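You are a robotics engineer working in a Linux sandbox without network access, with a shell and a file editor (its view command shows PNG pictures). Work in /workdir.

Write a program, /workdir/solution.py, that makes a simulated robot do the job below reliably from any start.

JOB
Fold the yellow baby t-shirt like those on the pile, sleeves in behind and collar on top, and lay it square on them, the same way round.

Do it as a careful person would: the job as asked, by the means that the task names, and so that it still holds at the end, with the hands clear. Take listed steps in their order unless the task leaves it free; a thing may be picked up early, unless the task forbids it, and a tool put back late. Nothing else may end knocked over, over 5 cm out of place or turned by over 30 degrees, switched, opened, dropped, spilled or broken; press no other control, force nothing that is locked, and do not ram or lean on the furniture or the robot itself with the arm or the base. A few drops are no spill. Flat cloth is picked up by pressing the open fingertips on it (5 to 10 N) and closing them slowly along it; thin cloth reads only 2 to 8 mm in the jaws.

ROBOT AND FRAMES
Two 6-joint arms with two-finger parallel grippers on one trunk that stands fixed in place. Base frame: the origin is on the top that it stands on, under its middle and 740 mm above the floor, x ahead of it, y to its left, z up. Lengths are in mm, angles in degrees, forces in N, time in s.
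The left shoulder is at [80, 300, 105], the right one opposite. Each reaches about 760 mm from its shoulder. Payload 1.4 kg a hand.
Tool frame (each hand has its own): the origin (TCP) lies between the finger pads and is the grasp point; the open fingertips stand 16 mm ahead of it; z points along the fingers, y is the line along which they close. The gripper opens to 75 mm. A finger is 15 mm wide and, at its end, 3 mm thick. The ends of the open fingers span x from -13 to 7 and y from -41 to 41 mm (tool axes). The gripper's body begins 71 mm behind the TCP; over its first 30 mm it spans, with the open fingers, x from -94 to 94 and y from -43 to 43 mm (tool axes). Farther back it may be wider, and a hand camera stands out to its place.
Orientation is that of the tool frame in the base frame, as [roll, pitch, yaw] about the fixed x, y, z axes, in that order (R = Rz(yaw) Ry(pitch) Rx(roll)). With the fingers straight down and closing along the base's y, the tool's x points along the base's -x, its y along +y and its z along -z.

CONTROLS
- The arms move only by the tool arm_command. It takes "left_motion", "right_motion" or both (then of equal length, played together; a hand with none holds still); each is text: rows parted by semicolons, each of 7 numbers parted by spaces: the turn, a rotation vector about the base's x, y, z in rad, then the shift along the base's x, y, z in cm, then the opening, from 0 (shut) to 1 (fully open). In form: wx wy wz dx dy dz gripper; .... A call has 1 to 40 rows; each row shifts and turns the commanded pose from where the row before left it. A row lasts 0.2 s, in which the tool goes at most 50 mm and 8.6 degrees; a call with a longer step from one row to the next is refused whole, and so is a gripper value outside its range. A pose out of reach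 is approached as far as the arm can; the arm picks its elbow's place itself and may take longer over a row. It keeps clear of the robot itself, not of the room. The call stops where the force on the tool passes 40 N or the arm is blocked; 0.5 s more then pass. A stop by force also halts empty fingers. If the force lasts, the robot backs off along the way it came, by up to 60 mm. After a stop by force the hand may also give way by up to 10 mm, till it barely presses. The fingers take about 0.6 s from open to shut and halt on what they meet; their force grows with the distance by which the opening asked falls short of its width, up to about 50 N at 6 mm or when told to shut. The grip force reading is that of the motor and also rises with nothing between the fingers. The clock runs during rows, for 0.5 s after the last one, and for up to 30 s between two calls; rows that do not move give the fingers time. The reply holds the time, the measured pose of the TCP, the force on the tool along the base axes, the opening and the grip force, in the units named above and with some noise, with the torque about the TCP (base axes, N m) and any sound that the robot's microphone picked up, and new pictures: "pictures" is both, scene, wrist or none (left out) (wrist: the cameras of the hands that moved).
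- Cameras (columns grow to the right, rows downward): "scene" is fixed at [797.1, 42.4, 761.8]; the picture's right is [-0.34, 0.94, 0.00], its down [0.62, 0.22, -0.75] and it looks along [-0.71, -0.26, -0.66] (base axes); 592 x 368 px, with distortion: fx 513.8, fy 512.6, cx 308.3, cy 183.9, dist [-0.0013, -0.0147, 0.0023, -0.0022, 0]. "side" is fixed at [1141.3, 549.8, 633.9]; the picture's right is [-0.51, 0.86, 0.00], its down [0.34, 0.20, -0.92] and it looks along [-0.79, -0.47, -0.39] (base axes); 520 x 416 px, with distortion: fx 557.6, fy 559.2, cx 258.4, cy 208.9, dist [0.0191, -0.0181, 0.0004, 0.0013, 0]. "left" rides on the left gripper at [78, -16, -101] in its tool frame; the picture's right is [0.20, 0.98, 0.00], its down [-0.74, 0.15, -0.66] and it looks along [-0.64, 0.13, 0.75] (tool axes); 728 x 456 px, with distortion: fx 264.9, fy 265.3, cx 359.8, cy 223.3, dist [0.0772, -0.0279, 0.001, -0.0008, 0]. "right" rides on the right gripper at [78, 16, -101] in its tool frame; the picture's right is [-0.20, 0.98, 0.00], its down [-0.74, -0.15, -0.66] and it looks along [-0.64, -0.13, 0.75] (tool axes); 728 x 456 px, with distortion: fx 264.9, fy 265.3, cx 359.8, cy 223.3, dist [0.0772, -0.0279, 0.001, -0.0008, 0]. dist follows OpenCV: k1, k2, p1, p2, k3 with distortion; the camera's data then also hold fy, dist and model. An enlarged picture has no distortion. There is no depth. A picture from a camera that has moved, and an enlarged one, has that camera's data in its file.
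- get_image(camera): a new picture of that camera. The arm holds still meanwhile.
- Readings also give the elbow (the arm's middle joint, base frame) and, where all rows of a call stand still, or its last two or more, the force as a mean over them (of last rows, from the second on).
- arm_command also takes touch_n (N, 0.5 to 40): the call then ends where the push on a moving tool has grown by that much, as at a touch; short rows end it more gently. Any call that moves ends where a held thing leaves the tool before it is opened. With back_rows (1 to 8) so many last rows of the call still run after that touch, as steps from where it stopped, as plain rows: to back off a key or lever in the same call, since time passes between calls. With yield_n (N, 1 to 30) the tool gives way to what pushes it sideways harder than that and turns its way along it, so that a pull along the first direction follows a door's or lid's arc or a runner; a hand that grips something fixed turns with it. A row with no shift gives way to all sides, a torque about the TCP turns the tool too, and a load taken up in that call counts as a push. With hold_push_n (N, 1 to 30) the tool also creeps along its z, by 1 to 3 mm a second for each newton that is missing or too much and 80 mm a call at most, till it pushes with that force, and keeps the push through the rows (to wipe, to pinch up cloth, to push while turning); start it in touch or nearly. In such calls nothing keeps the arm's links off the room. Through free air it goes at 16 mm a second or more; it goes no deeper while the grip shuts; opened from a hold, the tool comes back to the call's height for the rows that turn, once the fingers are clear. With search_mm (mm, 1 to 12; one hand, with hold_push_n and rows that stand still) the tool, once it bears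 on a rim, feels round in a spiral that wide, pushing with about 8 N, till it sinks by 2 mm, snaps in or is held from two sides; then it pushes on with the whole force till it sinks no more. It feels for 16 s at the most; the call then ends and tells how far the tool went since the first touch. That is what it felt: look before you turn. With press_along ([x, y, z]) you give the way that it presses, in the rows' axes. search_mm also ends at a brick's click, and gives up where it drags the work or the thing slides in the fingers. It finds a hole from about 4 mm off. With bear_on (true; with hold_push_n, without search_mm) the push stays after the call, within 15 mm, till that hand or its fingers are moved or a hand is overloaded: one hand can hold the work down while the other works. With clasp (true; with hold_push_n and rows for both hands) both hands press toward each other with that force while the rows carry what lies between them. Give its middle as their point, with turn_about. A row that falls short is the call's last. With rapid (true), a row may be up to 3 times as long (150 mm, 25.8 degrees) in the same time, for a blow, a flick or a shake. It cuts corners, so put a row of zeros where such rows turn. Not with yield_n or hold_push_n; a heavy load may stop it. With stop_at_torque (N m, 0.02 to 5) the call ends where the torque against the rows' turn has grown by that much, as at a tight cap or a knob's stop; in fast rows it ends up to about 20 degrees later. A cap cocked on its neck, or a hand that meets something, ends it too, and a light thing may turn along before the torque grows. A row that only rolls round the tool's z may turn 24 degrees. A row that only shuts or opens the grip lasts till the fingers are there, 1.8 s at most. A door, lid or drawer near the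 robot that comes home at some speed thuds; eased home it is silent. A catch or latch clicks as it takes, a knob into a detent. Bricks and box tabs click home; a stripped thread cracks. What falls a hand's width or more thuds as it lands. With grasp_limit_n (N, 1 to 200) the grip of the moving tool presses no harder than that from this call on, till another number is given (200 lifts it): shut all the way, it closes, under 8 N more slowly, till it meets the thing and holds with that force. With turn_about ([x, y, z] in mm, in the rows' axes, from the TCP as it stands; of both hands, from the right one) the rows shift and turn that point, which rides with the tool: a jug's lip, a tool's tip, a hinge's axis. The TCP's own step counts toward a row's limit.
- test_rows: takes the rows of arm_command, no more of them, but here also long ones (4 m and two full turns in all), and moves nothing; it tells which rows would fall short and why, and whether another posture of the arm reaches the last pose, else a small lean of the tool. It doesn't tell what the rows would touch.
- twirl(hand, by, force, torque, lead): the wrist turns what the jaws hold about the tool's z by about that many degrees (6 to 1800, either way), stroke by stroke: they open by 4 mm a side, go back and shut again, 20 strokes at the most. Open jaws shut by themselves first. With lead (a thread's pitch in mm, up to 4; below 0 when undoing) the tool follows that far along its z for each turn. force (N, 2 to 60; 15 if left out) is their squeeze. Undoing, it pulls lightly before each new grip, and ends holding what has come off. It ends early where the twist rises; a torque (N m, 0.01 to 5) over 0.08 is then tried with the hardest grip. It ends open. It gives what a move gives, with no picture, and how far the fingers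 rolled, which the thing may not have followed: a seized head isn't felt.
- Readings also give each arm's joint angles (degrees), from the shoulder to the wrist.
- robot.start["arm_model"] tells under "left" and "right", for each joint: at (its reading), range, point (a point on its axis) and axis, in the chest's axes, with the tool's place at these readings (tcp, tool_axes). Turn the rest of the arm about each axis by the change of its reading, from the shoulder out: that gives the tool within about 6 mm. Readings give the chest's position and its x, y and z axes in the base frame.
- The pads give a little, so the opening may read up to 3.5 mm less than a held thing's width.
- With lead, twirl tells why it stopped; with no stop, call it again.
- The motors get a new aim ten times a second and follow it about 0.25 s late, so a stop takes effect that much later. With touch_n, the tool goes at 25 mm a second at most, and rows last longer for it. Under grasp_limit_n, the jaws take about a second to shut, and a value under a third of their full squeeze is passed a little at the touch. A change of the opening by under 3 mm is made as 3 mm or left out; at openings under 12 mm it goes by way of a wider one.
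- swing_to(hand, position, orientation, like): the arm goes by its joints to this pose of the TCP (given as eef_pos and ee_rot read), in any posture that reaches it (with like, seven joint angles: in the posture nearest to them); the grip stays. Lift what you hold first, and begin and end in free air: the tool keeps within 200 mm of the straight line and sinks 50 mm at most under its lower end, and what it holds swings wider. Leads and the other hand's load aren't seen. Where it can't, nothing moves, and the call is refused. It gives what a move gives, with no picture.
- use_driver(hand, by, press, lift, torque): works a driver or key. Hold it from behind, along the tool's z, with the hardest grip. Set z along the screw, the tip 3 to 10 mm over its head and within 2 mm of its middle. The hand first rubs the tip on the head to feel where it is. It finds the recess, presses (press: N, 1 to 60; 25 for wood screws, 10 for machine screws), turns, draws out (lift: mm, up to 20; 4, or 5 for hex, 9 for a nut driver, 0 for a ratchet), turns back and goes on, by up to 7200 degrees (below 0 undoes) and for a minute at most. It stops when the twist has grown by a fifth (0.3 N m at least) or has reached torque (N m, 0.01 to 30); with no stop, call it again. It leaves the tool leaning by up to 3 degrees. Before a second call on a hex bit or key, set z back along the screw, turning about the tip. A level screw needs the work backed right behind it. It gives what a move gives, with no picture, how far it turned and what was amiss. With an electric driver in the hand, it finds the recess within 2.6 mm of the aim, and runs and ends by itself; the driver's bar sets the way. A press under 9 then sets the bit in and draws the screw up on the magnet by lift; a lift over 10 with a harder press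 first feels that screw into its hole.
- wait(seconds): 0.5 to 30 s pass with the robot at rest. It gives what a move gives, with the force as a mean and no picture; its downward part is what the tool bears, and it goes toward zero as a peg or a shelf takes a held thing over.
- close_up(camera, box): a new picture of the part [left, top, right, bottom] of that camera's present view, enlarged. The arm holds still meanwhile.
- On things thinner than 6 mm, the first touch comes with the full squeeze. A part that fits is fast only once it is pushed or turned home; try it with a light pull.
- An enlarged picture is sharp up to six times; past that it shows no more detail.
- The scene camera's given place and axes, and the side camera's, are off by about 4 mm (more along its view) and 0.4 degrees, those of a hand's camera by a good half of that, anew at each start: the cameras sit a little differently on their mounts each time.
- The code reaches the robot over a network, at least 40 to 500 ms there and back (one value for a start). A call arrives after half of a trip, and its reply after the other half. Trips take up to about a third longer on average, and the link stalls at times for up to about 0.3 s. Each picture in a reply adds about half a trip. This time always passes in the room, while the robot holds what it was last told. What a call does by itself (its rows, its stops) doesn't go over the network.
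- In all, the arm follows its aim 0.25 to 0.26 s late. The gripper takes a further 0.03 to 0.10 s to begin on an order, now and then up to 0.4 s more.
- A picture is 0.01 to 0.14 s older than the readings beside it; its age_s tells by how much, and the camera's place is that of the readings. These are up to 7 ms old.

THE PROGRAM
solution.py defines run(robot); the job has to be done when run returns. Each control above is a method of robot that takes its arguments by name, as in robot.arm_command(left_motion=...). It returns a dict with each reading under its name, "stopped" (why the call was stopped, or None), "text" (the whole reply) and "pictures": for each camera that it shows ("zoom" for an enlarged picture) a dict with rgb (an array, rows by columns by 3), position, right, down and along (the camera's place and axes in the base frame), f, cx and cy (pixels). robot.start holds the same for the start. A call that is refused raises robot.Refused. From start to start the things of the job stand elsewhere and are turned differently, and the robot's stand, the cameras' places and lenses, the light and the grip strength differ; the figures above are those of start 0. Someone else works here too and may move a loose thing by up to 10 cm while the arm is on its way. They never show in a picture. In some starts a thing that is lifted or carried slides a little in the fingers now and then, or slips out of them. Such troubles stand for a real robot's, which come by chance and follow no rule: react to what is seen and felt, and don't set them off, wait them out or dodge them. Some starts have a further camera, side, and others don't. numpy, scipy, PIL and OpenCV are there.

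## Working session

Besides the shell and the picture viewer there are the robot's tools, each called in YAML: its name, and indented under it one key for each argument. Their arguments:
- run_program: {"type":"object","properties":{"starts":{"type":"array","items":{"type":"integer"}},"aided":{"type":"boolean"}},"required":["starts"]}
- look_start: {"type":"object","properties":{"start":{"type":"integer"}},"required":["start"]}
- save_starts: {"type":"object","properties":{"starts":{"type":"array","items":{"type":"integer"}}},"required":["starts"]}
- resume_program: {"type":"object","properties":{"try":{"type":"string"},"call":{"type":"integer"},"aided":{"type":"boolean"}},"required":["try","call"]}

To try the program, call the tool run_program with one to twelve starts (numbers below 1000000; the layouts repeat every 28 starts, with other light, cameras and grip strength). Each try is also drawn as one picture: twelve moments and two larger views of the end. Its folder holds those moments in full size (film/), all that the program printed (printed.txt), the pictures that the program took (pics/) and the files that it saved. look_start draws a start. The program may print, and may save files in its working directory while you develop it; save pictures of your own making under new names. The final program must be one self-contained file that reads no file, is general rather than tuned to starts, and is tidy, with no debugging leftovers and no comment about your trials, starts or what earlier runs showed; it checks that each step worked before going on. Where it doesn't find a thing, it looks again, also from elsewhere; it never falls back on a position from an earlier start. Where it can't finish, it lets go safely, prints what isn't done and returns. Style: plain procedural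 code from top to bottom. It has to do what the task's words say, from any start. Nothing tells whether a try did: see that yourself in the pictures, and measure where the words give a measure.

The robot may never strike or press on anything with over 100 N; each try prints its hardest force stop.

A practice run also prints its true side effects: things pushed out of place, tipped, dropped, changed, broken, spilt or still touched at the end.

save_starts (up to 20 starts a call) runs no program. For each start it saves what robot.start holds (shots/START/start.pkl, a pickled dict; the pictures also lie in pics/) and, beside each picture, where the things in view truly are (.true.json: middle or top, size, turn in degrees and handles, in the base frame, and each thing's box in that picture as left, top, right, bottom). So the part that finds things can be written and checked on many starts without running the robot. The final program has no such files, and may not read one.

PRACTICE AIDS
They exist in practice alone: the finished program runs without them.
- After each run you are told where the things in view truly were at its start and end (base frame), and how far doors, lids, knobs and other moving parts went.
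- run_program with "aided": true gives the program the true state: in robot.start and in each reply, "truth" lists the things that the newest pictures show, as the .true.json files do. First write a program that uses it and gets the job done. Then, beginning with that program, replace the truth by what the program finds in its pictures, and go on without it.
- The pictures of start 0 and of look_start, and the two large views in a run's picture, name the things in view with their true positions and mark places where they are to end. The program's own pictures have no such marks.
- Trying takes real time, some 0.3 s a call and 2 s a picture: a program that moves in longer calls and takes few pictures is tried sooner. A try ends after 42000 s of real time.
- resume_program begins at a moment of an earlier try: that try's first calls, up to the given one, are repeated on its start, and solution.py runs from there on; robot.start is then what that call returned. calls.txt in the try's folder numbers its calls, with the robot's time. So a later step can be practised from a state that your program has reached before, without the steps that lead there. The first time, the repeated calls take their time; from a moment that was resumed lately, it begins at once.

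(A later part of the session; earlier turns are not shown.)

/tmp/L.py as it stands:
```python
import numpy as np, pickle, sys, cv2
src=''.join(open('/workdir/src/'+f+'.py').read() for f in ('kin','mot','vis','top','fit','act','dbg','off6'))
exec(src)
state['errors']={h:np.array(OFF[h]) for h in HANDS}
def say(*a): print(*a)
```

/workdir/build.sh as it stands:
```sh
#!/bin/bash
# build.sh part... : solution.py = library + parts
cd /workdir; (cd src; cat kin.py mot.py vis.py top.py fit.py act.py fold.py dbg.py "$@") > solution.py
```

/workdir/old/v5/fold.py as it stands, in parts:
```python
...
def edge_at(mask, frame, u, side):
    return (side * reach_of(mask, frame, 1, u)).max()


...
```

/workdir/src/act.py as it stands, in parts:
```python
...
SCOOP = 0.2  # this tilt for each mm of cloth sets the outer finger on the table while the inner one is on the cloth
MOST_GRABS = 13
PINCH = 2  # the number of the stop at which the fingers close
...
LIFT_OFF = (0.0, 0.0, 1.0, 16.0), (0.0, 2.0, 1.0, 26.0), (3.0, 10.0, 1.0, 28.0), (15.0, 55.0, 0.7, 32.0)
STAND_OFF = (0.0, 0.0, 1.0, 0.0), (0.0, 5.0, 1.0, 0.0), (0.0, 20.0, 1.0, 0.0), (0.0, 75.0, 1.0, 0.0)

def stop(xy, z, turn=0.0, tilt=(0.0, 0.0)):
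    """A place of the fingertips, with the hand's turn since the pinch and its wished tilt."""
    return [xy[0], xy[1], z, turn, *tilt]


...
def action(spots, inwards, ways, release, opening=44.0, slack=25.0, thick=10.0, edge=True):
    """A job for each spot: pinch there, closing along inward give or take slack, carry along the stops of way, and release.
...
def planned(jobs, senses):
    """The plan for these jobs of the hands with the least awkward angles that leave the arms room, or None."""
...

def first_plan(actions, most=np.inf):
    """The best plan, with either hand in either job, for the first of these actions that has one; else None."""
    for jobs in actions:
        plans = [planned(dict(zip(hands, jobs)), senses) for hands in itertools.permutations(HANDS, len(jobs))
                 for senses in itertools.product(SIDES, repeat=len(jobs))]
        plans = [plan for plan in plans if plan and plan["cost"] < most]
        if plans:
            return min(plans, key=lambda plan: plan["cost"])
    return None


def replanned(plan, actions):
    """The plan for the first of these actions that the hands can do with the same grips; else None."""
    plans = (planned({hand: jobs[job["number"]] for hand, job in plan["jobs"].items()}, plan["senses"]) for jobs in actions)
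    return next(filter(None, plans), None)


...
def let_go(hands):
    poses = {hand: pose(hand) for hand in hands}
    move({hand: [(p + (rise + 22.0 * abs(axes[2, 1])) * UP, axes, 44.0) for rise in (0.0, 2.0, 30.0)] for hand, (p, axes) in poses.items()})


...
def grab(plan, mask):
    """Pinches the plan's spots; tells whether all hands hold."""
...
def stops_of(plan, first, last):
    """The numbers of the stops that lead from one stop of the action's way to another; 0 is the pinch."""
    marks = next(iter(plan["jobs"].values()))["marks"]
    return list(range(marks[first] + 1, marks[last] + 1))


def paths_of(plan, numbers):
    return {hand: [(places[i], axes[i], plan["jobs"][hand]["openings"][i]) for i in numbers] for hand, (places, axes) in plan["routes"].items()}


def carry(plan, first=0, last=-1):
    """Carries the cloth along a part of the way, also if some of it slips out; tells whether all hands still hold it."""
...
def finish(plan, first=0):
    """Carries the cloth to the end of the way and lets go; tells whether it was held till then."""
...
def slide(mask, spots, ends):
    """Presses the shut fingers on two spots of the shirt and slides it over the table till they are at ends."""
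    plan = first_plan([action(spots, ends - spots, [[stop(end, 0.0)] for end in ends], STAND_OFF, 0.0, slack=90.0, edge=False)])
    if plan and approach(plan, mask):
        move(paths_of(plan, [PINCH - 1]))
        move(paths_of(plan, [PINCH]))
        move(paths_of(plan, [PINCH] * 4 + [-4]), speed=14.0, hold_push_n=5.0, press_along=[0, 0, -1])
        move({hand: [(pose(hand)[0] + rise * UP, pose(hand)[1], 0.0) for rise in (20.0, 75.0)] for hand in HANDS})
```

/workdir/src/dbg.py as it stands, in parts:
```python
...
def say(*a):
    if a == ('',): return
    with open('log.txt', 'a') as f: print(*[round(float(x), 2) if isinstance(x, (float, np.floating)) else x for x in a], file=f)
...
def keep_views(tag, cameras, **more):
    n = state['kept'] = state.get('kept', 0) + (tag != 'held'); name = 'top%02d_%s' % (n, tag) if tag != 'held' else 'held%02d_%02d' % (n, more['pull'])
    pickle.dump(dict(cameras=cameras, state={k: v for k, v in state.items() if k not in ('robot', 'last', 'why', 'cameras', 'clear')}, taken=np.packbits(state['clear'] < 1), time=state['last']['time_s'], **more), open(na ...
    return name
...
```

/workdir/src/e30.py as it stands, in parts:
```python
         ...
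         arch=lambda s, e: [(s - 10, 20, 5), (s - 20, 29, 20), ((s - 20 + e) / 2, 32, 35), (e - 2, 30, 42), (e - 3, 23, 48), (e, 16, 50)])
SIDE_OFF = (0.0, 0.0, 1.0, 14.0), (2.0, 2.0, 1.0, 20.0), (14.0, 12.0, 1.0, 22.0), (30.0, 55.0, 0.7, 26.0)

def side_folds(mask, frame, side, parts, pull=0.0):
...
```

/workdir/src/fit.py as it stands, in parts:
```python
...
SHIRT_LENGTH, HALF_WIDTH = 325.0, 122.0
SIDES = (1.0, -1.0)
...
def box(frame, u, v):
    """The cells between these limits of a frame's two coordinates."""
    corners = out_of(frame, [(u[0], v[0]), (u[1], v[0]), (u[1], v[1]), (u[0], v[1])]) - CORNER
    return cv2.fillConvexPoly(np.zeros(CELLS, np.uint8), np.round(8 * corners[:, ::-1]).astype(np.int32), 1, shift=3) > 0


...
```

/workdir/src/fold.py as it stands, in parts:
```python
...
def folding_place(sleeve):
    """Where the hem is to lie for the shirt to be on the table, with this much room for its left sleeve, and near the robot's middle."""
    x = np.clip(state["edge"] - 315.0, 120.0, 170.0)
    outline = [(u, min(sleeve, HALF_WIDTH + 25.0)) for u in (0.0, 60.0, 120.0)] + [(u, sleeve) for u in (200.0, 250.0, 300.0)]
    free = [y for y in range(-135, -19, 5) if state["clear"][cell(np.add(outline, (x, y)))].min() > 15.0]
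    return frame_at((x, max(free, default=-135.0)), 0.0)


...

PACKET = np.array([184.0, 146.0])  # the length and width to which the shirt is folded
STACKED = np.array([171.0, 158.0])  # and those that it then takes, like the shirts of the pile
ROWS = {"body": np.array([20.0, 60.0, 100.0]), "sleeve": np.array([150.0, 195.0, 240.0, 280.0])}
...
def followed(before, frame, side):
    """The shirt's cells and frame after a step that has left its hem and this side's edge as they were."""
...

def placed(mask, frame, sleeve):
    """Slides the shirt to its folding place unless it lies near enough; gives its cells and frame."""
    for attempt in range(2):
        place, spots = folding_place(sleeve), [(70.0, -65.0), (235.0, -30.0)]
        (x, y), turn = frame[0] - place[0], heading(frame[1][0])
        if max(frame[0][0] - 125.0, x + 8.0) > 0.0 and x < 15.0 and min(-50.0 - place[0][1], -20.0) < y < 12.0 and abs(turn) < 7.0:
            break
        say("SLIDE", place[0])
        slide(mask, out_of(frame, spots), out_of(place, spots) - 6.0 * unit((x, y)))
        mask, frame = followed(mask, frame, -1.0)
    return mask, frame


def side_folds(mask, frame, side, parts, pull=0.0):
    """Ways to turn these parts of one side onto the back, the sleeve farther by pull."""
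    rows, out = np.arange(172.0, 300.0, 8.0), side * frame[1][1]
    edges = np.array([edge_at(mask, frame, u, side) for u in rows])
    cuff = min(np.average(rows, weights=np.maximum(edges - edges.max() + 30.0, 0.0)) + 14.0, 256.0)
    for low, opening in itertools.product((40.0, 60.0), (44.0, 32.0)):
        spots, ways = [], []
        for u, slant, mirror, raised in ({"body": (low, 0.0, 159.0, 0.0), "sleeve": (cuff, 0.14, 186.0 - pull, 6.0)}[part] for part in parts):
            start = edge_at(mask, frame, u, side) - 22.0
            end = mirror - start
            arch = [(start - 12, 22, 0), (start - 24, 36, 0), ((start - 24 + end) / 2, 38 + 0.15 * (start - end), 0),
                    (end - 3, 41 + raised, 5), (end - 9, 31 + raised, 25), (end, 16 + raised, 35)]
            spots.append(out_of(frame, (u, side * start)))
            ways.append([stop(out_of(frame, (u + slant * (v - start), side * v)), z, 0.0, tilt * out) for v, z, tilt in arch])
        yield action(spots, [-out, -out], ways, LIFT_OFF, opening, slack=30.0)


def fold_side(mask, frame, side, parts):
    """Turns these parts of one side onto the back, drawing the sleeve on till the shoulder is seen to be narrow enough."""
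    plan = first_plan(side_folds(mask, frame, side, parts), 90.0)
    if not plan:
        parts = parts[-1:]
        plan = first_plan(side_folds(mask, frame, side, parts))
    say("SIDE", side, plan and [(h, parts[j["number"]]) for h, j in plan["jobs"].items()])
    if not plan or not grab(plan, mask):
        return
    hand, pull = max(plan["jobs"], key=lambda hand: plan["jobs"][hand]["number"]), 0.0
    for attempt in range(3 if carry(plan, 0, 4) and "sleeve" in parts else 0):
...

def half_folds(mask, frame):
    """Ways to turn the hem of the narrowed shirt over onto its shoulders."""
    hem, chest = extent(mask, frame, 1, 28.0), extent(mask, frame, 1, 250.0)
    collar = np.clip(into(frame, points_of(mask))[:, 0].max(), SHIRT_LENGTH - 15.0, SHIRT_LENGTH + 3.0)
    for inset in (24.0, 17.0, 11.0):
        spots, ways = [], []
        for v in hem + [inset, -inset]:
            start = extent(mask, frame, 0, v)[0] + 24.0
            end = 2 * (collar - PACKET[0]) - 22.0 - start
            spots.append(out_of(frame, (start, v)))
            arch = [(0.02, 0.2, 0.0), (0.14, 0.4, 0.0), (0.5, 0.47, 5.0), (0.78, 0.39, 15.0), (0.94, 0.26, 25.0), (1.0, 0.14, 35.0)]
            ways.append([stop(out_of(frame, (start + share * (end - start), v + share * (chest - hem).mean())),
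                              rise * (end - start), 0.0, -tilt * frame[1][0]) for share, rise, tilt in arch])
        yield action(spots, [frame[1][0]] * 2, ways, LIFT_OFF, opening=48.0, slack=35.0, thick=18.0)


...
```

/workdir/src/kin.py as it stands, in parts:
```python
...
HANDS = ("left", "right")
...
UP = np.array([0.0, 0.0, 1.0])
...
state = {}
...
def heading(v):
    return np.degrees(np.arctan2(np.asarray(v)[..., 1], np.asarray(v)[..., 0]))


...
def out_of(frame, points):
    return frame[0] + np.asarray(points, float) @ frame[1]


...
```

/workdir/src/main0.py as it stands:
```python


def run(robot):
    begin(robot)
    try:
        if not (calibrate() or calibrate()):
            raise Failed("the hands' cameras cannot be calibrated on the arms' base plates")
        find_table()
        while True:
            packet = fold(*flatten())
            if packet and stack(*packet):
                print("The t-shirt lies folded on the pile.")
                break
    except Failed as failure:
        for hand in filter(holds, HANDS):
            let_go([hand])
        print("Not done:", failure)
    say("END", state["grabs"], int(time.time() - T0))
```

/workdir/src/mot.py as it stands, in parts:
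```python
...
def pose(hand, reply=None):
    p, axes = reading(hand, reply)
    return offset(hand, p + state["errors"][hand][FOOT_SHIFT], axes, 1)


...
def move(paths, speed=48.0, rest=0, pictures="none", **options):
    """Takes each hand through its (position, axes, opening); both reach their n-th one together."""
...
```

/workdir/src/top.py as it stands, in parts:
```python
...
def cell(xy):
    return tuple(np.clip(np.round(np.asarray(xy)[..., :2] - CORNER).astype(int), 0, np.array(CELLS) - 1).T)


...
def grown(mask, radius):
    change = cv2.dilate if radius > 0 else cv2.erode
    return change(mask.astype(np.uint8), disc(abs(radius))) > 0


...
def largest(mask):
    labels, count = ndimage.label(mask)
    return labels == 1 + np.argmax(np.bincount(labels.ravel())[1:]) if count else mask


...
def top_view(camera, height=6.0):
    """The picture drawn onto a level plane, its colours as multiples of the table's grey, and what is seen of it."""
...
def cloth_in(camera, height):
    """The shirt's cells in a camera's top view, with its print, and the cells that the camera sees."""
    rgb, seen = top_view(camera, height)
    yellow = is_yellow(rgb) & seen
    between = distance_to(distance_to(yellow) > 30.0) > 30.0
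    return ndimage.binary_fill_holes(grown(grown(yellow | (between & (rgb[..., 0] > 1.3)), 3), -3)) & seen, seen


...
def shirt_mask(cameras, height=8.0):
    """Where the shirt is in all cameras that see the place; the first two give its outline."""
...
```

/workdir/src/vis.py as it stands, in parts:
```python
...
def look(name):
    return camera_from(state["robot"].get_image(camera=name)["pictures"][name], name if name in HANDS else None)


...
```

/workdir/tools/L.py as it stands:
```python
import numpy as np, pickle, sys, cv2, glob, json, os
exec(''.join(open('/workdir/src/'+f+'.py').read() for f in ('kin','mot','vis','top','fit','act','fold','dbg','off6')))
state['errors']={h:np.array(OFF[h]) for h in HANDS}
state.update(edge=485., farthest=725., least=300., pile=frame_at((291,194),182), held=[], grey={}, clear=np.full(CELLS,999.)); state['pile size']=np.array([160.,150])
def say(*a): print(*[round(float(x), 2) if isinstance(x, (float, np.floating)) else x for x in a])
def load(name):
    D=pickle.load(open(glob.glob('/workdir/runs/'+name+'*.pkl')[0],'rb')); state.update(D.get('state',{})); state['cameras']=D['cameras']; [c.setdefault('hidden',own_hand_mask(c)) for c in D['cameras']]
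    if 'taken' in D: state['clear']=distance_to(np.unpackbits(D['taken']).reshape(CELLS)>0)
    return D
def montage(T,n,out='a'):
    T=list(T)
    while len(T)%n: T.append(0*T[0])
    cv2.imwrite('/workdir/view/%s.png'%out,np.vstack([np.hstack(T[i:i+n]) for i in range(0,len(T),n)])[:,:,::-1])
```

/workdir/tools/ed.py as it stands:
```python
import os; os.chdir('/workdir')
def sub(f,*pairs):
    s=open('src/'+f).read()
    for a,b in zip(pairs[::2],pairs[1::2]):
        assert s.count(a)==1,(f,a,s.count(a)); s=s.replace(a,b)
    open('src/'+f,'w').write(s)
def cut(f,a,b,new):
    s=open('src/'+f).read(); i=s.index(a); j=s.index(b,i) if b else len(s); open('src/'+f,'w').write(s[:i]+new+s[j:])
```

```bash
cd /workdir; cp -r src old/src060; python3 - <<'E'
exec(open('/workdir/tools/ed.py').read())
sub('act.py','''STAND_OFF = (0.0''','''SIDE_OFF = (0.0, 0.0, 1.0, 14.0), (2.0, 2.0, 1.0, 20.0), (14.0, 12.0, 1.0, 22.0), (30.0, 55.0, 0.7, 26.0)
STAND_OFF = (0.0''',
'''def first_plan(actions, most=np.inf):
    """The best plan, with either hand in either job, for the first of these actions that has one; else None."""
    for jobs in actions:
        plans = [planned(dict(zip(hands, jobs)), senses) for hands in itertools.permutations(HANDS, len(jobs))
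''','''def first_plan(actions, most=np.inf, orders=None):
    """The best plan, with the hands in one of these orders or in any, for the first of these actions that has one; else None."""
    for jobs in actions:
        plans = [planned(dict(zip(hands, jobs)), senses) for hands in orders or itertools.permutations(HANDS, len(jobs))
''')
cut('fold.py','def placed(','def half_folds(','''def placed(mask, frame, sleeve):
    """Slides the shirt by its leading edge to the folding place, unless it lies near enough; gives its cells and frame."""
    for attempt in range(2):
        place = folding_place(sleeve)
        (x, y), turn = frame[0] - place[0], heading(frame[1][0])
        if max(frame[0][0] - 125.0, x + 8.0) > 0.0 and x < 15.0 and min(-50.0 - place[0][1], -20.0) < y < 12.0 and abs(turn) < 7.0:
            break
        y += 3.0 * turn
        grips = itertools.product((55.0, 235.0), [-np.sign(y)]) if abs(y) > abs(x) else itertools.product([25.0 if x > 0 else 250.0], SIDES)
        spots = [(u, side * min(edge_at(mask, frame, u, side) - 20.0, HALF_WIDTH + 15.0)) for u, side in grips]
        say("SLIDE", place[0], np.array(spots).ravel())
        slide(mask, out_of(frame, spots), out_of(place, spots))
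        mask, frame = followed(mask, frame, -1.0)
    return mask, frame


def side_folds(mask, frame, side, parts, pull=0.0):
    """Ways to turn these parts of one side onto the back, the sleeve farther by pull."""
    rows, out = np.arange(172.0, 300.0, 8.0), side * frame[1][1]
    edges = np.array([edge_at(mask, frame, u, side) for u in rows])
    cuff = min(np.average(rows, weights=np.maximum(edges - edges.max() + 30.0, 0.0)) + 14.0, 256.0)
    for low, opening in itertools.product((32.0, 52.0), (40.0, 30.0)):
        near, far = edge_at(mask, frame, low, side) - 16.0, edge_at(mask, frame, cuff, side) - 20.0
        end = 212.0 - pull - far
        arches = {"body": (low, near, 0.0, [(near - 10, 20, 5), (near - 20, 29, 20), (near / 2 + 20, 32, 35), (58, 30, 42), (57, 23, 48), (60, 16, 50)]),
                  "sleeve": (cuff, far, 0.14, [(far - 12, 22, 0), (far - 24, 34, 0), ((far - 24 + end) / 2, 32 + 0.15 * (far - end), 0),
                                               (end, 38, 10), (end - 4, 30, 25), (end - 2, 22, 35)])}
        spots, ways = [], []
        for u, start, slant, arch in map(arches.get, parts):
            spots.append(out_of(frame, (u, side * start)))
            ways.append([stop(out_of(frame, (u + slant * (v - start), side * v)), z, 0.0, tilt * out) for v, z, tilt in arch])
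        yield action(spots, [-out, -out], ways, SIDE_OFF, opening, slack=30.0)


def crease_seen(hand, frame, side):
    """How far from the shirt's middle the hand that holds a sleeve sees the shoulder's crease."""
    camera = look(hand)
    cloth, seen = cloth_in(camera, 22.0)
    edges = {u: edge_at(largest(cloth), frame, u, side) for u in (195.0, 220.0, 245.0, 270.0) if cloth.any()}
    keep_views("held", [camera], frame=frame, side=side)
    say("  held", np.array(list(edges.values())), [int(seen[cell(out_of(frame, (u, side * (v + 5.0))))]) for u, v in edges.items()])
    return np.mean([v for u, v in edges.items() if v > 55.0 and seen[cell(out_of(frame, (u, side * (v + 5.0))))]] or 0.0)


def fold_side(mask, frame, side, parts):
    """Turns these parts of one side onto the back, drawing the sleeve on till the shoulder is seen to be narrow enough."""
    folds = partial(side_folds, mask, frame, side)
    plan = first_plan(folds(parts), 90.0, [HANDS[::-int(side)][-len(parts):]]) or first_plan(folds(parts), 90.0)
    if not plan:
        parts = parts[-1:]
        plan = first_plan(folds(parts))
    say("SIDE", side, plan and [(h, parts[j["number"]]) for h, j in plan["jobs"].items()])
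    if not plan or not grab(plan, mask):
        return
    hand, pull = max(plan["jobs"], key=lambda hand: plan["jobs"][hand]["number"]), 0.0
    for attempt in range(2 if carry(plan, 0, 4) and "sleeve" in parts else 0):
        excess = crease_seen(hand, frame, side) - PACKET[1] / 2
        if excess < 5.0:
            break
        pull += min(1.5 * excess, 25.0)
        plan = replanned(plan, folds(parts, pull)) or plan
        move(paths_of(plan, stops_of(plan, 3, 4)))
    finish(plan, 4)


''')
sub('fold.py','PACKET = np.array([184.0, 146.0])','PACKET = np.array([184.0, 154.0])','STACKED = np.array([171.0, 158.0])','STACKED = np.array([171.0, 160.0])')
sub('dbg.py',"'held%02d_%02d' % (n, more['pull'])","'held%02d_%04d' % (n, state['last']['time_s'])")
E
./build.sh main0.py; PLACE=150,-80 SCENE=3 timeout 550 python3 tools/mock.py 1; grep -v '^WHY\|^  t' /tmp/mock/log.txt | cut -c1-160 | head -50
```

```text
WARN call 8 ('left', 'joint') (2, array([-73.,  64.,   0.,  96.,   3., -10.]), -10, array([ 221., -213.,   97.]))
WARN call 9 ('left', 'joint') (2, array([-51.,  46.,   9.,  99.,  -3., -30.]), -3, array([ 343., -101.,  202.]))
WARN call 15 ('left', 'joint') (2, array([-73.,  64.,   0.,  96.,   3., -10.]), -10, array([ 221., -213.,   98.]))
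WARN call 16 ('left', 'joint') (2, array([-51.,  46.,   9.,  99.,  -3., -30.]), -3, array([ 342., -101.,  202.]))
Not done: the shirt has not come out neatly folded, after many tries
mock 1 t 348 held 181 calls 110
EDGE [575.0, 575.0]
  pile [277. 181.] -173.1 [167. 154.]
  flat? [152. -80.] 0 widths [242. 242. 242. 242.] short [1. 4. 3. 5. 4.] sleeves [188. 190.]
SLIDE [ 170. -120.] [  55. -101.  235. -137.]
KEPT top01_slide t 11.5 area 83622 cost 23 [[[150, 42, 2], [150, -202, 2], [400, 110, 2], [400, -270, 2]], [477, -104, 2], 10]
  gone [-3  0] 158 158
  pile [277. 182.] -173.09 [167. 154.]
  edges [152. -80.] 0.3 [74. 74. 74. 74. 73. 73. 73.] [121. 121. 121. 121. 164. 187. 133.]
SLIDE [ 170. -120.] [  55. -101.  235. -137.]
KEPT top02_slide t 33.0 area 65396 cost 23 [[[150, -5, 2], [150, -202, 2], [400, -5, 2], [400, -270, 2]], [477, -104, 2], 10]
  gone [-3  0] 132 132
  pile [277. 182.] -173.0 [167. 154.]
  edges [151. -31.] -0.2 [23. 24. 24. 25. 24. 24. 24.] [121. 121. 121. 120. 121. 121. 121.]
SIDE 1.0 [('right', 'body'), ('left', 'sleeve')]
KEPT top03_fold_side t 54.5 area 45824 cost 16 [[[150, -7, 2], [150, -153, 2], [400, -7, 2], [400, -153, 2]], [477, -104, 2], 10]
  gone [0 0] 17 17
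  held [] []
  held True
  pile [277. 181.] -172.9 [167. 154.]
  edges [ 295. -101.] 44.7 [ -7.  32.  40.  -8. -32. -32. -32.] [100. 141. 143.  95.  80.  80.  80.]
  pile [277. 181.] -173.17 [167. 154.]
SPREAD [(array([ 318., -155.]), 94)] 0 True 430.0
KEPT top04_spread t 87.2 area 22792 cost 16 [[[317, -3, 2], [317, -157, 2], [400, -3, 2], [400, -157, 2]], [477, -104, 2], 10]
  gone [-12   3] 141 244
  held True
  pile [277. 181.] -173.02 [167. 155.]
SPREAD [(array([ 468., -133.]), 122)] 0 True 430.0
KEPT top05_spread t 111.8 area 22760 cost 16 [[[317, -3, 2], [317, -157, 2], [400, -3, 2], [400, -157, 2]], [477, -104, 2], 10]
  gone [ -3 -12] 137 256
  held True
  pile [277. 182.] -172.94 [167. 155.]
SPREAD [(array([ 468., -133.]), 123)] 0 True 430.0
KEPT top06_spread t 137.6 area 22770 cost 17 [[[317, -3, 2], [317, -157, 2], [400, -3, 2], [400, -157, 2]], [477, -104, 2], 10]
  gone [ -3 -15] 115 240
  held True
  pile [277. 181.] -172.96 [167. 155.]
SPREAD [(array([ 468., -133.]), 123)] 0 True 430.0
KEPT top07_spread t 163.4 area 22759 cost 17 [[[317, -3, 2], [317, -157, 2], [400, -3, 2], [400, -157, 2]], [477, -104, 2], 10]
  gone [ -3 -15] 112 243
  held True
  pile [276. 181.] -173.03 [167. 154.]
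SPREAD [(array([ 468., -133.]), 123)] 0 True 430.0
KEPT top08_spread t 189.2 area 22738 cost 17 [[[317, -3, 2], [317, -157, 2], [400, -3, 2], [400, -157, 2]], [477, -104, 2], 10]
  gone [ -3 -15] 120 250
  held True
  pile [276. 182.] -172.98 [167. 154.]
SPREAD [(array([ 472., -127.]), 123)] 0 True 430.0
KEPT top09_spread t 215.0 area 22771 cost 15 [[[317, -3, 2], [317, -157, 2], [400, -3, 2], [400, -157, 2]], [477, -104, 2], 10]
  gone [  0 -12] 138 241
  held True
```

```bash
cd /workdir; cat tools/fv.py tools/sv.py; ls runs/057_start1 runs/058_start1; grep -h 'RESULT\|KEPT.*end\|PACKET' runs/05[1-9]*/log.txt | cut -c1-220; grep -B3 -A3 MISSED runs/059*/log.txt | grep -v WHY | cut -c1-260 | head -60
```

```text
# fv.py cols scale RUN/topNN ... : enlarged views around the shirt, both cameras with '+'
exec(open('/workdir/tools/L.py').read())
n,k=int(sys.argv[1]),float(sys.argv[2]); T=[]; R=int(os.environ.get('R',200))
for a in sys.argv[3:]:
  for f in sorted(glob.glob('/workdir/runs/'+a.rstrip('+')+'*.pkl')):
    D=load(f[14:-4]); cams=sorted(D['cameras'][:2],key=lambda c:c['hand']); z=float(os.environ.get('Z',10)); m=shirt_mask(D['cameras'],z); P=points_of(m); mid=(P.min(0)+P.max(0))/2
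    for c in cams[:1+a.endswith('+')]:
        im=np.clip(top_view(c,z)[0]*135,0,255).astype(np.uint8)
        for j in ((D.get('plan') or {}).get('jobs') or {}).values():
            for p,col in ((j['spot'],(255,0,0)),(j['end'],(0,0,255))): q=cell(p); cv2.circle(im,(int(q[1]),int(q[0])),2,col,-1)
        q=cell(mid); im=np.pad(im,((R,R),(R,R),(0,0)))[q[0]:q[0]+2*R,q[1]:q[1]+2*R][::-1,::-1]
        im=cv2.resize(im,None,fx=k,fy=k,interpolation=cv2.INTER_CUBIC); cv2.putText(im,f.split('start')[1][:-4],(3,14),0,0.5,(255,255,255),1); T.append(im)
montage(T,n)
import sys,glob,cv2,numpy as np,re,json,os
# sv.py cols scale run... : montage of the kept top views, with true hem corners (H), sleeve tips (S) and neck (N)
n,k=int(sys.argv[1]),float(sys.argv[2]); T=[]
for r in sys.argv[3:]:
    for f in sorted(glob.glob('/workdir/runs/%s%s*.png'%(r,'' if '/' in r else '/top'))):
        im=cv2.resize(cv2.imread(f),None,fx=k,fy=k,interpolation=cv2.INTER_AREA); p=f.split('/')
        m=re.search(r'KEPT %s .*?(\[\[\[.*)'%p[-1][:-4],open(os.path.dirname(f)+'/log.txt').read())
        if m:
            t=json.loads(m.group(1))
            for c,l in zip(t[0]+[t[1]],'HhSsN'): cv2.putText(im,l,(int((240-c[1])*k)-5,int((540-c[0])*k)+5),0,0.5,(255,255,255),2)
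        cv2.putText(im,p[-2].split('start')[1]+' '+p[-1][3:-4],(3,14),0,0.5,(255,255,255),1); T.append(im)
while len(T)%n: T.append(0*T[0])
cv2.imwrite('/workdir/view/a.png',np.vstack([np.hstack(T[i:i+n]) for i in range(0,len(T),n)]))
runs/057_start1:
calls.txt
film
film.png
log.txt
pics
printed.txt
solution.py
top01_end.pkl
top01_end.png
top02_run.pkl
top02_run.png
top03_flip.pkl
top03_flip.png
top04_end.pkl
top04_end.png

runs/058_start1:
calls.txt
film
film.png
log.txt
pics
printed.txt
solution.py
top01_flip.pkl
top01_flip.png
top02_end.pkl
top02_end.png
top03_end.pkl
top03_end.png
top04_end.pkl
top04_end.png
PACKET [313. -61.] 8.7 [175. 160.] 175.49 0.94
RESULT [-107.   74.  -81.   86.] turn 3.63 [180. 169.] 0.92 collar [80. 12.] 0.98
KEPT top06_end t 229.5 area 27936 cost None [[[284, 132, 45], [280, 244, 44], [280, 205, 41], [307, 160, 57]], [220, 191, 42], 83]
RESULT [ -81.  111. -102.   73.] turn -10.22 [191. 174.] 0.71 collar [64. -9.] 0.41
KEPT top02_end t 236.6 area 23458 cost None [[[260, 151, 45], [249, 264, 44], [165, 183, 16], [297, 156, 56]], [239, 215, 42], 99]
PACKET [305. -91.] 6.27 [162. 222.] 172.17 0.86
PACKET [299. -61.] 3.27 [175. 164.] 177.84 0.92
RESULT [-102.   72.  -81.   82.] turn 0.35 [175. 163.] 0.93 collar [194.   7.] 0.87
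KEPT top09_end t 299.7 area 26536 cost None [[[272, 150, 42], [275, 239, 42], [298, 224, 60], [297, 125, 44]], [219, 171, 45], 92]
PACKET [275. -65.] 6.88 [167. 190.] 176.34 0.82
PACKET [277. -60.] -7.2 [177. 174.] 180.91 0.93
RESULT [116. 306. 380. 573.] turn 158.35 [172. 176.] 0.87 collar [173.  -8.] 0.98
KEPT top22_end t 626.4 area 26300 cost None [[[282, -144, 2], [374, 28, 4], [327, -48, 12], [289, -93, 2]], [233, -18, 2], 65]
PACKET [378. -75.] 162.44 [172. 176.] 172.22 0.87
RESULT [ -94.  100. -100.   73.] turn -9.88 [178. 182.] 0.88 collar [195.  -8.] 0.57
KEPT top24_end t 653.3 area 28452 cost None [[[205, -490, 41], [172, -617, 31], [175, -552, 43], [194, -512, 49]], [223, -569, 15], 81]
PACKET [297. -49.] 1.19 [168. 155.] 168.5 0.9
RESULT [-94.  72. -77.  89.] turn 6.02 [164. 161.] 0.85 collar [185. -14.] 0.55
KEPT top09_end t 290.8 area 22596 cost None [[[232, 182, 45], [240, 253, 43], [254, 236, 55], [258, 210, 60]], [217, 218, 42], 89]
PACKET [321. -68.] 4.91 [179. 183.] 179.15 0.91
RESULT [-77.  92. -95.  86.] turn 1.53 [170. 181.] 0.92 collar [179.  13.] 0.91
KEPT top16_end t 515.5 area 28299 cost None [[[318, 148, 49], [304, 292, 12], [287, 260, 41], [290, 189, 41]], [228, 212, 42], 99]
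PACKET [311. -60.] 176.46 [180. 176.] 0.91
KEPT top04_end t 315.7 area 27043 cost None [[[248, 130, 46], [320, 128, 41], [269, 245, 43], [325, 83, 45]], [198, 165, 42], 102]
RESULT [-92.  83. -73. 106.]
PACKET [310. -60.] 176.46 [180. 176.] 0.91
KEPT top02_end t 324.2 area 26035 cost None [[[241, 124, 55], [232, 207, 54], [287, 229, 60], [335, 95, 30]], [191, 170, 42], 93]
RESULT [-80.  85. -85.  92.]
PACKET [310. -59.] 176.4 [180. 176.] 0.9
KEPT top02_end t 316.6 area 27419 cost None [[[247, 119, 58], [238, 219, 56], [288, 239, 60], [344, 93, 31]], [198, 166, 42], 90]
RESULT [-79.  80. -96.  93.]
KEPT top03_end t 344.8 area 27625 cost None [[[256, 122, 54], [240, 228, 52], [291, 247, 62], [364, 97, 29]], [203, 169, 42], 83]
RESULT [-88.  76. -97.  91.]
KEPT top01_end t 237.3 area 50949 cost None [[[166, -107, 26], [163, -22, 20], [372, -9, 19], [417, -123, 17]], [485, -54, 2], 40]
PACKET [293. -61.] 4.19 [178. 162.] 0.92
KEPT top04_end t 334.9 area 26264 cost None [[[242, 144, 55], [244, 247, 42], [275, 224, 57], [265, 128, 49]], [211, 166, 43], 84]
RESULT [-89.  77. -83.  85.]
PACKET [293. -60.] 3.73 [179. 162.] 0.92
KEPT top02_end t 330.0 area 24729 cost None [[[268, 147, 51], [267, 256, 42], [296, 232, 53], [289, 131, 53]], [238, 178, 43], 85]
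RESULT [-115.   49.  -87.   81.]
KEPT top03_end t 348.0 area 23728 cost None [[[267, 147, 51], [267, 256, 42], [295, 232, 53], [288, 130, 54]], [237, 178, 42], 85]
RESULT [-105.   49.  -89.   82.]
KEPT top04_end t 368.4 area 23359 cost None [[[267, 147, 51], [267, 256, 42], [295, 232, 53], [288, 130, 54]], [237, 178, 42], 85]
RESULT [-104.   49.  -87.   81.]
PACKET [436. -69.] -6.91 [126. 211.] 169.91 0.68
PACKET [319. -46.] 0.13 [177. 142.] 177.03 0.85
RESULT [-82.  70. -81.  83.] turn 12.1 [149. 156.] 0.83 collar [116.  36.] 0.43
KEPT top09_end t 268.4 area 19226 cost None [[[226, 259, 44], [232, 348, 32], [201, 238, 66], [245, 252, 50]], [202, 210, 43], 96]
PACKET [315. -50.] 5.68 [173. 142.] 172.92 0.9
RESULT [ 84. 262. 351. 524.] turn 157.81 [155. 153.] 0.94 collar [181.  26.] 0.6
KEPT top12_end t 317.7 area 22307 cost None [[[247, -52, 2], [274, 2, 12], [327, 14, 14], [297, -29, 14]], [236, -59, 2], 51]
PACKET [280. -34.] 1.15 [178. 139.] 179.24 0.93
PACKET [296. -40.] -0.23 [193. 150.] 192.84 0.9
RESULT [-100.   80.  -75.   75.] turn 5.3 [178. 147.] 0.9 collar [166.  26.] 0.35
KEPT top10_end t 268.1 area 23584 cost None [[[288, 132, 43], [271, 245, 48], [251, 205, 41], [249, 182, 49]], [214, 203, 43], 94]
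runs/059_start12/log.txt-  t405.6 real2785 n2 r [ 411 -236   48] lag[ 3  0 -1] F[-1  0  0] w44.3/0 | l [182  61  47] lag[ 3 -5 -1] F[1 0 2] w44.3/0  
runs/059_start12/log.txt-  t406.7 real2792 n2 r [ 414 -236    3] lag[ 2 -1  1] F[1 0 1] w44.3/0 | l [183  60  11] lag[ 4 -8 -7] F[-3  0 25] w44.3/0  
runs/059_start12/log.txt-  t409.1 real2819 n9 r [ 413 -225   -4] lag[-6  6 -5] F[ 4 -3 11] w2.2/10 | l [195  34   9] lag[ 1 -2 -5] F[ 1  2 -1] w0.0/41 PUSH 
runs/059_start12/log.txt:MISSED left
runs/059_start12/log.txt-  t410.3 real2833 n3 l [201  28  44] lag[-6  6 -3] F[-1  0  0] w44.3/0  
runs/059_start12/log.txt-  t411.1 real2841 n1 l [191  47  51] lag[-4  4 -4] F[ 1 -1  1] w44.3/0  
runs/059_start12/log.txt-  t412.0 real2853 n2 l [181  61  14] lag[  3  -6 -10] F[ 0  1 26] w44.3/0  
runs/059_start12/log.txt-  t414.4 real2882 n9 l [192  37   9] lag[ 0 -2 -5] F[-2  4  0] w0.0/44 PUSH 
runs/059_start12/log.txt:MISSED left
runs/059_start12/log.txt-  t415.6 real2894 n3 l [196  33  44] lag[-4  4 -3] F[ 0  1 -1] w44.3/0  
runs/059_start12/log.txt-  t416.4 real2902 n1 l [185  56  50] lag[-1  2 -3] F[ 0 -2  0] w44.3/0  
runs/059_start12/log.txt-  t417.3 real2914 n2 l [179  62  15] lag[  3  -2 -10] F[-1  1 18] w44.3/0  
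runs/059_start12/log.txt-  t419.7 real2944 n9 l [189  42  12] lag[ 2 -1 -5] F[-1  4 -1] w0.0/45 PUSH 
runs/059_start12/log.txt:MISSED left
runs/059_start12/log.txt-  t420.9 real2958 n3 l [196  36  46] lag[-6  6 -3] F[ 0  0 -2] w43.6/0  
runs/059_start12/log.txt-  t422.1 real2969 n3 r [ 417 -223   28] lag[-4 -1 -1] F[ 0  0 -1] w43.9/0 | l [201  31  83] lag[-5  5 -4] F[ 0 -1 -2] w43.6/0  
runs/059_start12/log.txt-  t424.8 real2977 n11 l [296 306 378] lag[-4 -2 -4] F[ 0  0 -2] w0.0/43 | r [ 235 -532  400] lag[-4 -6  0] F[ 0 -1 -3] w0.0/44  
--
runs/059_start3/log.txt-  t99.8 real536 n2 r [ 333 -288   49] lag[ 7  1 -2] F[0 0 1] w43.7/0  
runs/059_start3/log.txt-  t100.9 real545 n2 r [ 344 -287    7] lag[ 0  1 -3] F[0 1 1] w43.7/0  
runs/059_start3/log.txt-  t103.4 real580 n9 r [ 341 -285   -5] lag[-16   5  -5] F[ 4 -2  6] w0.0/39 PUSH 
runs/059_start3/log.txt:MISSED right
runs/059_start3/log.txt-  t104.8 real598 n3 r [ 349 -284   27] lag[-7 -1 -1] F[ 0  0 -1] w44.1/0  
runs/059_start3/log.txt-  t105.7 real602 n1 r [ 344 -289   50] lag[-9  2 -3] F[-1  0 -1] w44.1/0  
runs/059_start3/log.txt-  t106.8 real604 n2 r [ 327 -288   10] lag[ 1  3 -5] F[0 0 1] w44.1/0  
runs/059_start3/log.txt-  t109.3 real633 n9 r [ 312 -283   -5] lag[-4  4 -5] F[ 2 -1  9] w1.1/0 PUSH 
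runs/059_start3/log.txt:MISSED right
runs/059_start3/log.txt-  t110.6 real652 n3 r [ 320 -282   27] lag[-8 -2  0] F[ 0 -1 -1] w44.1/0  
runs/059_start3/log.txt-  t111.5 real656 n1 r [ 351 -288   49] lag[-8  0 -3] F[-1  1  0] w44.1/0  
runs/059_start3/log.txt-  t112.8 real659 n2 r [ 338 -291    9] lag[-1  3 -5] F[1 0 2] w44.1/0  
runs/059_start3/log.txt-  t115.3 real686 n9 r [ 319 -285   -5] lag[-3  4 -5] F[ 3 -2  1] w0.0/37 PUSH 
runs/059_start3/log.txt:MISSED right
runs/059_start3/log.txt-  t116.7 real703 n3 r [ 327 -285   28] lag[-7 -1 -1] F[ 0  1 -1] w44.1/0  
runs/059_start3/log.txt-  t118.0 real705 n3 r [ 338 -285   60] lag[-10   1   0] F[ 0 -1 -2] w44.1/0  
runs/059_start3/log.txt-  t120.5 real711 n8 l [307 301 371] lag[ 0  0 -2] F[1 0 0] w0.0/41 | r [ 221 -535  410] lag[-7 -1 -4] F[-1  0 -1] w0.0/37  
--
runs/059_start3/log.txt-  t385.1 real2325 n17 l [165  26  85] lag[2 1 2] F[ 2 -2  2] w47.9/0 | r [184 -99  99] lag[ 1 -1 -2] F[3 0 2] w48.1/0  
runs/059_start3/log.txt-  gone [-6 -3] 471 473
runs/059_start3/log.txt-  t386.5 real2327 n5 r [184 -99  95] lag[0 0 0] F[1 0 0] w48.1/0 | l [167  26  82] lag[0 0 0] F[ 0 -3  1] w47.9/0  
runs/059_start3/log.txt:MISSED right left
runs/059_start3/log.txt-  t387.8 real2330 n3 r [189 -98 131] lag[-4 -2  1] F[ 0  0 -1] w44.1/0 | l [167  20 109] lag[-1  6  4] F[ 0 -1 -1] w43.9/0  
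runs/059_start3/log.txt-  t388.9 real2332 n4 r [186 -98 128] lag[0 0 0] F[ 0  1 -2] w48.1/0 | l [166  23 108] lag[0 0 0] F[ 0 -2  1] w47.9/0  !! left hand out of reach, approached as far as the arm can: row 2 (row 2: the arm would meet the other arm; short by 
runs/059_start3/log.txt:MISSED right left
runs/059_start3/log.txt-  t390.2 real2335 n3 r [190 -97 165] lag[-4 -1  0] F[-1  1 -2] w44.1/0 | l [168  18 140] lag[-1  5 -1] F[ 0  3 -1] w43.9/0  
runs/059_start3/log.txt-  t391.3 real2337 n4 r [187 -98 159] lag[0 0 0] F[-2  1 -2] w48.1/0 | l [165  23 135] lag[0 0 0] F[ 0 -1 -1] w47.9/0  !! left hand out of reach, approached as far as the arm can: row 2 (row 2: the arm would meet the other arm; short by 
runs/059_start3/log.txt:MISSED right left
runs/059_start3/log.txt-  t392.6 real2340 n3 r [191 -98 196] lag[-3  0  0] F[ 0  1 -2] w44.1/0 | l [165  18 167] lag[0 4 0] F[ 0  3 -2] w43.9/0  
runs/059_start3/log.txt-  t394.0 real2342 n3 r [195 -98 234] lag[-4  0 -1] F[ 0  1 -2] w44.1/0 | l [166  13 200] lag[-1  5 -2] F[-1  3 -2] w43.9/0  
runs/059_start3/log.txt-  t399.1 real2352 n21 l [307 301 366] lag[1 0 3] F[0 0 1] w0.0/42 | r [ 212 -536  403] lag[3 0 3] F[1 0 2] w0.0/38  
--
runs/059_start7/log.txt-  t146.4 real957 n2 r [ 283 -300   48] lag[ 6 -1 -1] F[0 0 1] w43.6/0 | l [292  26  47] lag[ 3 -4 -2] F[0 0 2] w43.8/0  
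runs/059_start7/log.txt-  t147.4 real968 n2 r [ 291 -300    5] lag[ 3 -2  0] F[0 0 1] w43.6/0 | l [294  22   5] lag[ 3 -3 -2] F[0 1 1] w43.8/0  
runs/059_start7/log.txt-  t149.8 real996 n9 r [ 291 -300   -2] lag[11 15 -5] F[-4 -6 10] w0.0/37 | l [310   4  -5] lag[-2 -3 -5] F[-3  3  9] w3.6/5 PUSH 
runs/059_start7/log.txt:MISSED right
runs/059_start7/log.txt-  t151.0 real1013 n3 r [ 299 -298   32] lag[-8 -2 -4] F[ 0  0 -2] w43.9/0  
runs/059_start7/log.txt-  t151.8 real1023 n1 r [ 295 -299   50] lag[-3  2 -4] F[ 0  1 -2] w43.9/0  
runs/059_start7/log.txt-  t152.8 real1036 n2 r [ 285 -296   11] lag[ 3  1 -7] F[0 0 1] w43.9/0  
runs/059_start7/log.txt-  t155.2 real1069 n9 r [ 292 -281   -2] lag[ 4  4 -5] F[-3 -4 12] w0.0/41 PUSH 
runs/059_start7/log.txt:MISSED right
runs/059_start7/log.txt-  t156.3 real1087 n3 r [ 300 -278   31] lag[-7 -3 -2] F[ 1  1 -1] w44.3/0  
```

```bash
cd /workdir; cat > tools/ev.py <<'E'
# ev.py RUN/topNN ... : the pile region in all cameras at the packet's height
exec(open('/workdir/tools/L.py').read())
T=[]; R=130; k=1.6; z=float(os.environ.get('Z',58))
for a in sys.argv[1:]:
  for f in sorted(glob.glob('/workdir/runs/'+a+'*.pkl')):
    D=load(f[14:-4]); m=shirt_mask(D['cameras'],z); q=cell(state['pile'][0])
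    pb=box(state['pile'],(-89,89),(-81.5,81.5))
    for c in (D['cameras']*2)[:4]:
        rgb,seen=top_view(c,z); im=np.clip(rgb*135*(0.4+0.6*seen[...,None]),0,255).astype(np.uint8)
        im[m&~grown(m,-1)]=(255,0,255); im[pb&~grown(pb,-1)]=(0,0,255)
        im=np.pad(im,((R,R),(R,R),(0,0)))[q[0]:q[0]+2*R,q[1]:q[1]+2*R][::-1,::-1]
        im=cv2.resize(im,None,fx=k,fy=k,interpolation=cv2.INTER_CUBIC); cv2.putText(im,f[14:-4]+' '+str(c['hand']),(3,14),0,0.5,(255,255,255),1); T.append(im)
montage(T,4)
E
python3 tools/ev.py 057_start1/top04 059_start22/top*end 053_start19/top24; ls runs/057_start1/pics | tail -5
```

```text
137_right.png
139_side.json
139_side.png
140_zoom.json
140_zoom.png
```

View /workdir/view/a.png

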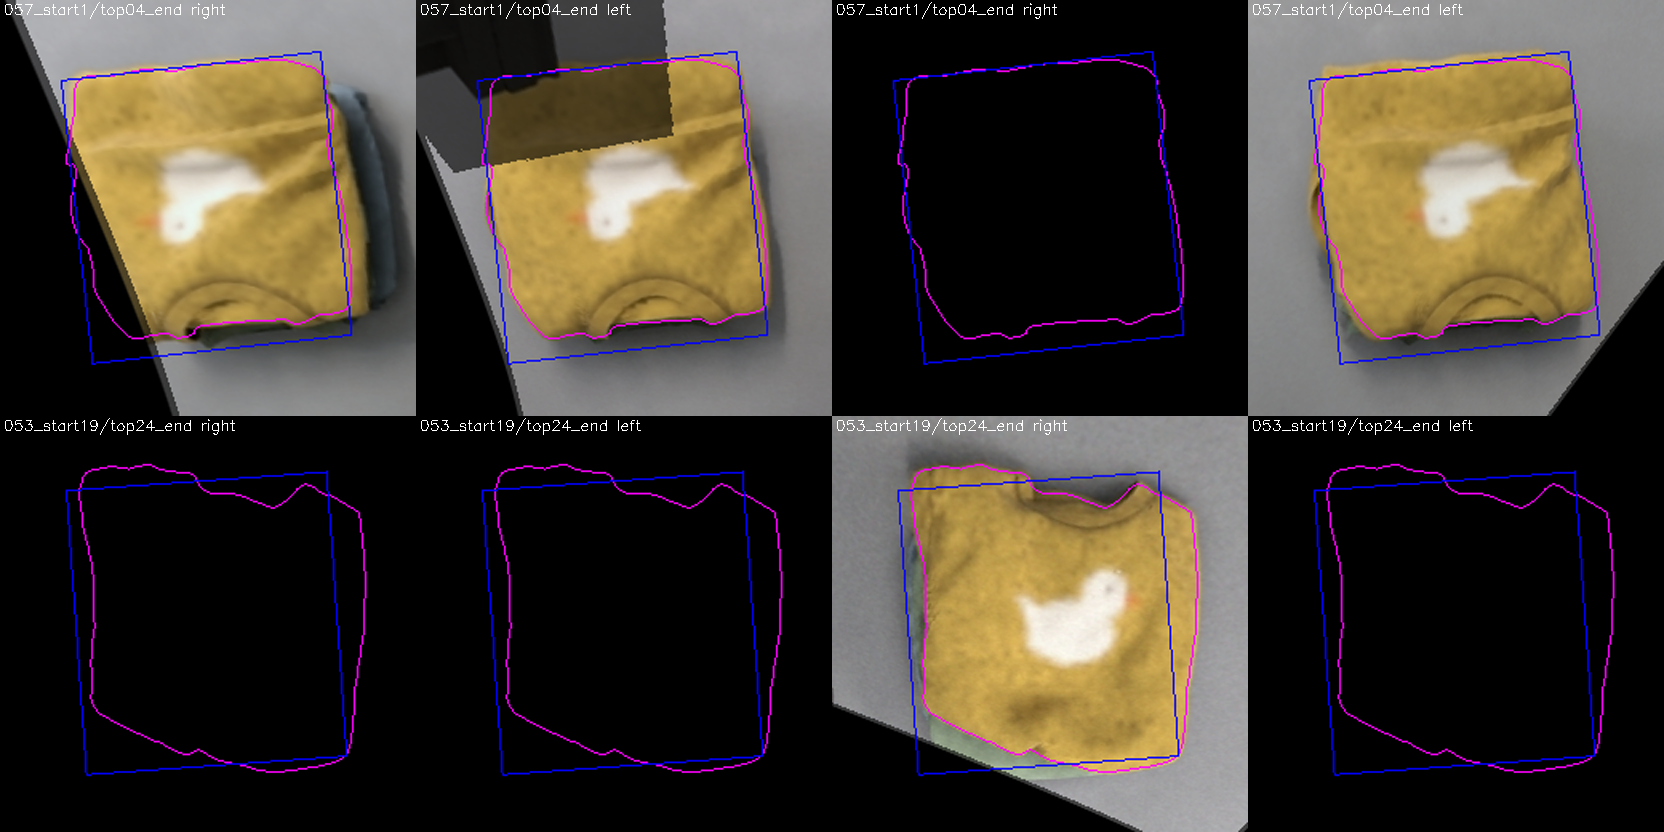

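```bash
cd /workdir; python3 - <<'E'
exec(open('/workdir/tools/ed.py').read())
sub('act.py','''        move(paths_of(plan, [PINCH] * 4 + [-4]), speed=14.0, hold_push_n=5.0, press_along=[0, 0, -1])
        move({hand: [(pose(hand)[0] + rise * UP, pose(hand)[1], 0.0) for rise in (20.0, 75.0)] for hand in HANDS})
''','''        if move(paths_of(plan, [PINCH] * 4 + [-4]), speed=14.0, hold_push_n=5.0, press_along=[0, 0, -1]):
            move(paths_of(plan, [-2, -1]))
        else:
            let_go(HANDS)
''','MOST_GRABS = 13','MOST_GRABS = 18')
E
./build.sh main0.py; PLACE=150,-110 SCENE=3 timeout 550 python3 tools/mock.py 1 | cut -c1-200; grep -v '^WHY\|^  t\|pile\|KEPT' /tmp/mock/log.txt | cut -c1-160 | head -24
```

```text
Not done: the shirt has not come out neatly folded, after many tries
mock 1 t 451 held 216 calls 155
EDGE [575.0, 575.0]
  flat? [ 152. -109.] 0 widths [243. 242. 243. 242.] short [2. 3. 4. 6. 4.] sleeves [188. 188.]
SIDE 1.0 [('right', 'body'), ('left', 'sleeve')]
  gone [0 0] 86 86
  held [66. 67. 66. 32.] [1, 1, 1, 0]
  held True
  edges [ 152. -109.] -0.2 [74. 74. 75. 75. 74. 74. 75.] [121. 121. 121. 121. 162. 184. 135.]
SLIDE [170. -20.] [ 55.  54. 235.  54.]
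  gone [0 0] 143 143
  edges [151. -60.] -0.2 [23. 23. 24. 24. 23. 23. 24.] [122. 122. 121. 121. 121. 121. 122.]
SLIDE [170. -20.] [ 55.   3. 235.   3.]
  gone [0 0] 31 31
  edges [ 295. -128.] 43.0 [ -8.  34.  38.  -7. -28. -28. -28.] [100. 138. 143.  93.  78.  78.  78.]
SIDE -1.0 [('right', 'body'), ('left', 'sleeve')]
  gone [ 0 -3] 47 47
  held [] []
  held True
  edges [ 294. -128.] 42.5 [ -8.  34.  38.  -5. -27. -27. -27.] [100. 138. 142.  93.  78.  78.  78.]
SIDE -1.0 [('right', 'body')]
  gone [0 0] 48 48
  held True
  edges [ 294. -127.] 42.0 [ -8.  36.  38.  -5. -27. -27. -27.] [102. 136. 143.  93.  77.  77.  77.]
SIDE -1.0 [('right', 'body')]
  gone [0 0] 46 46
```

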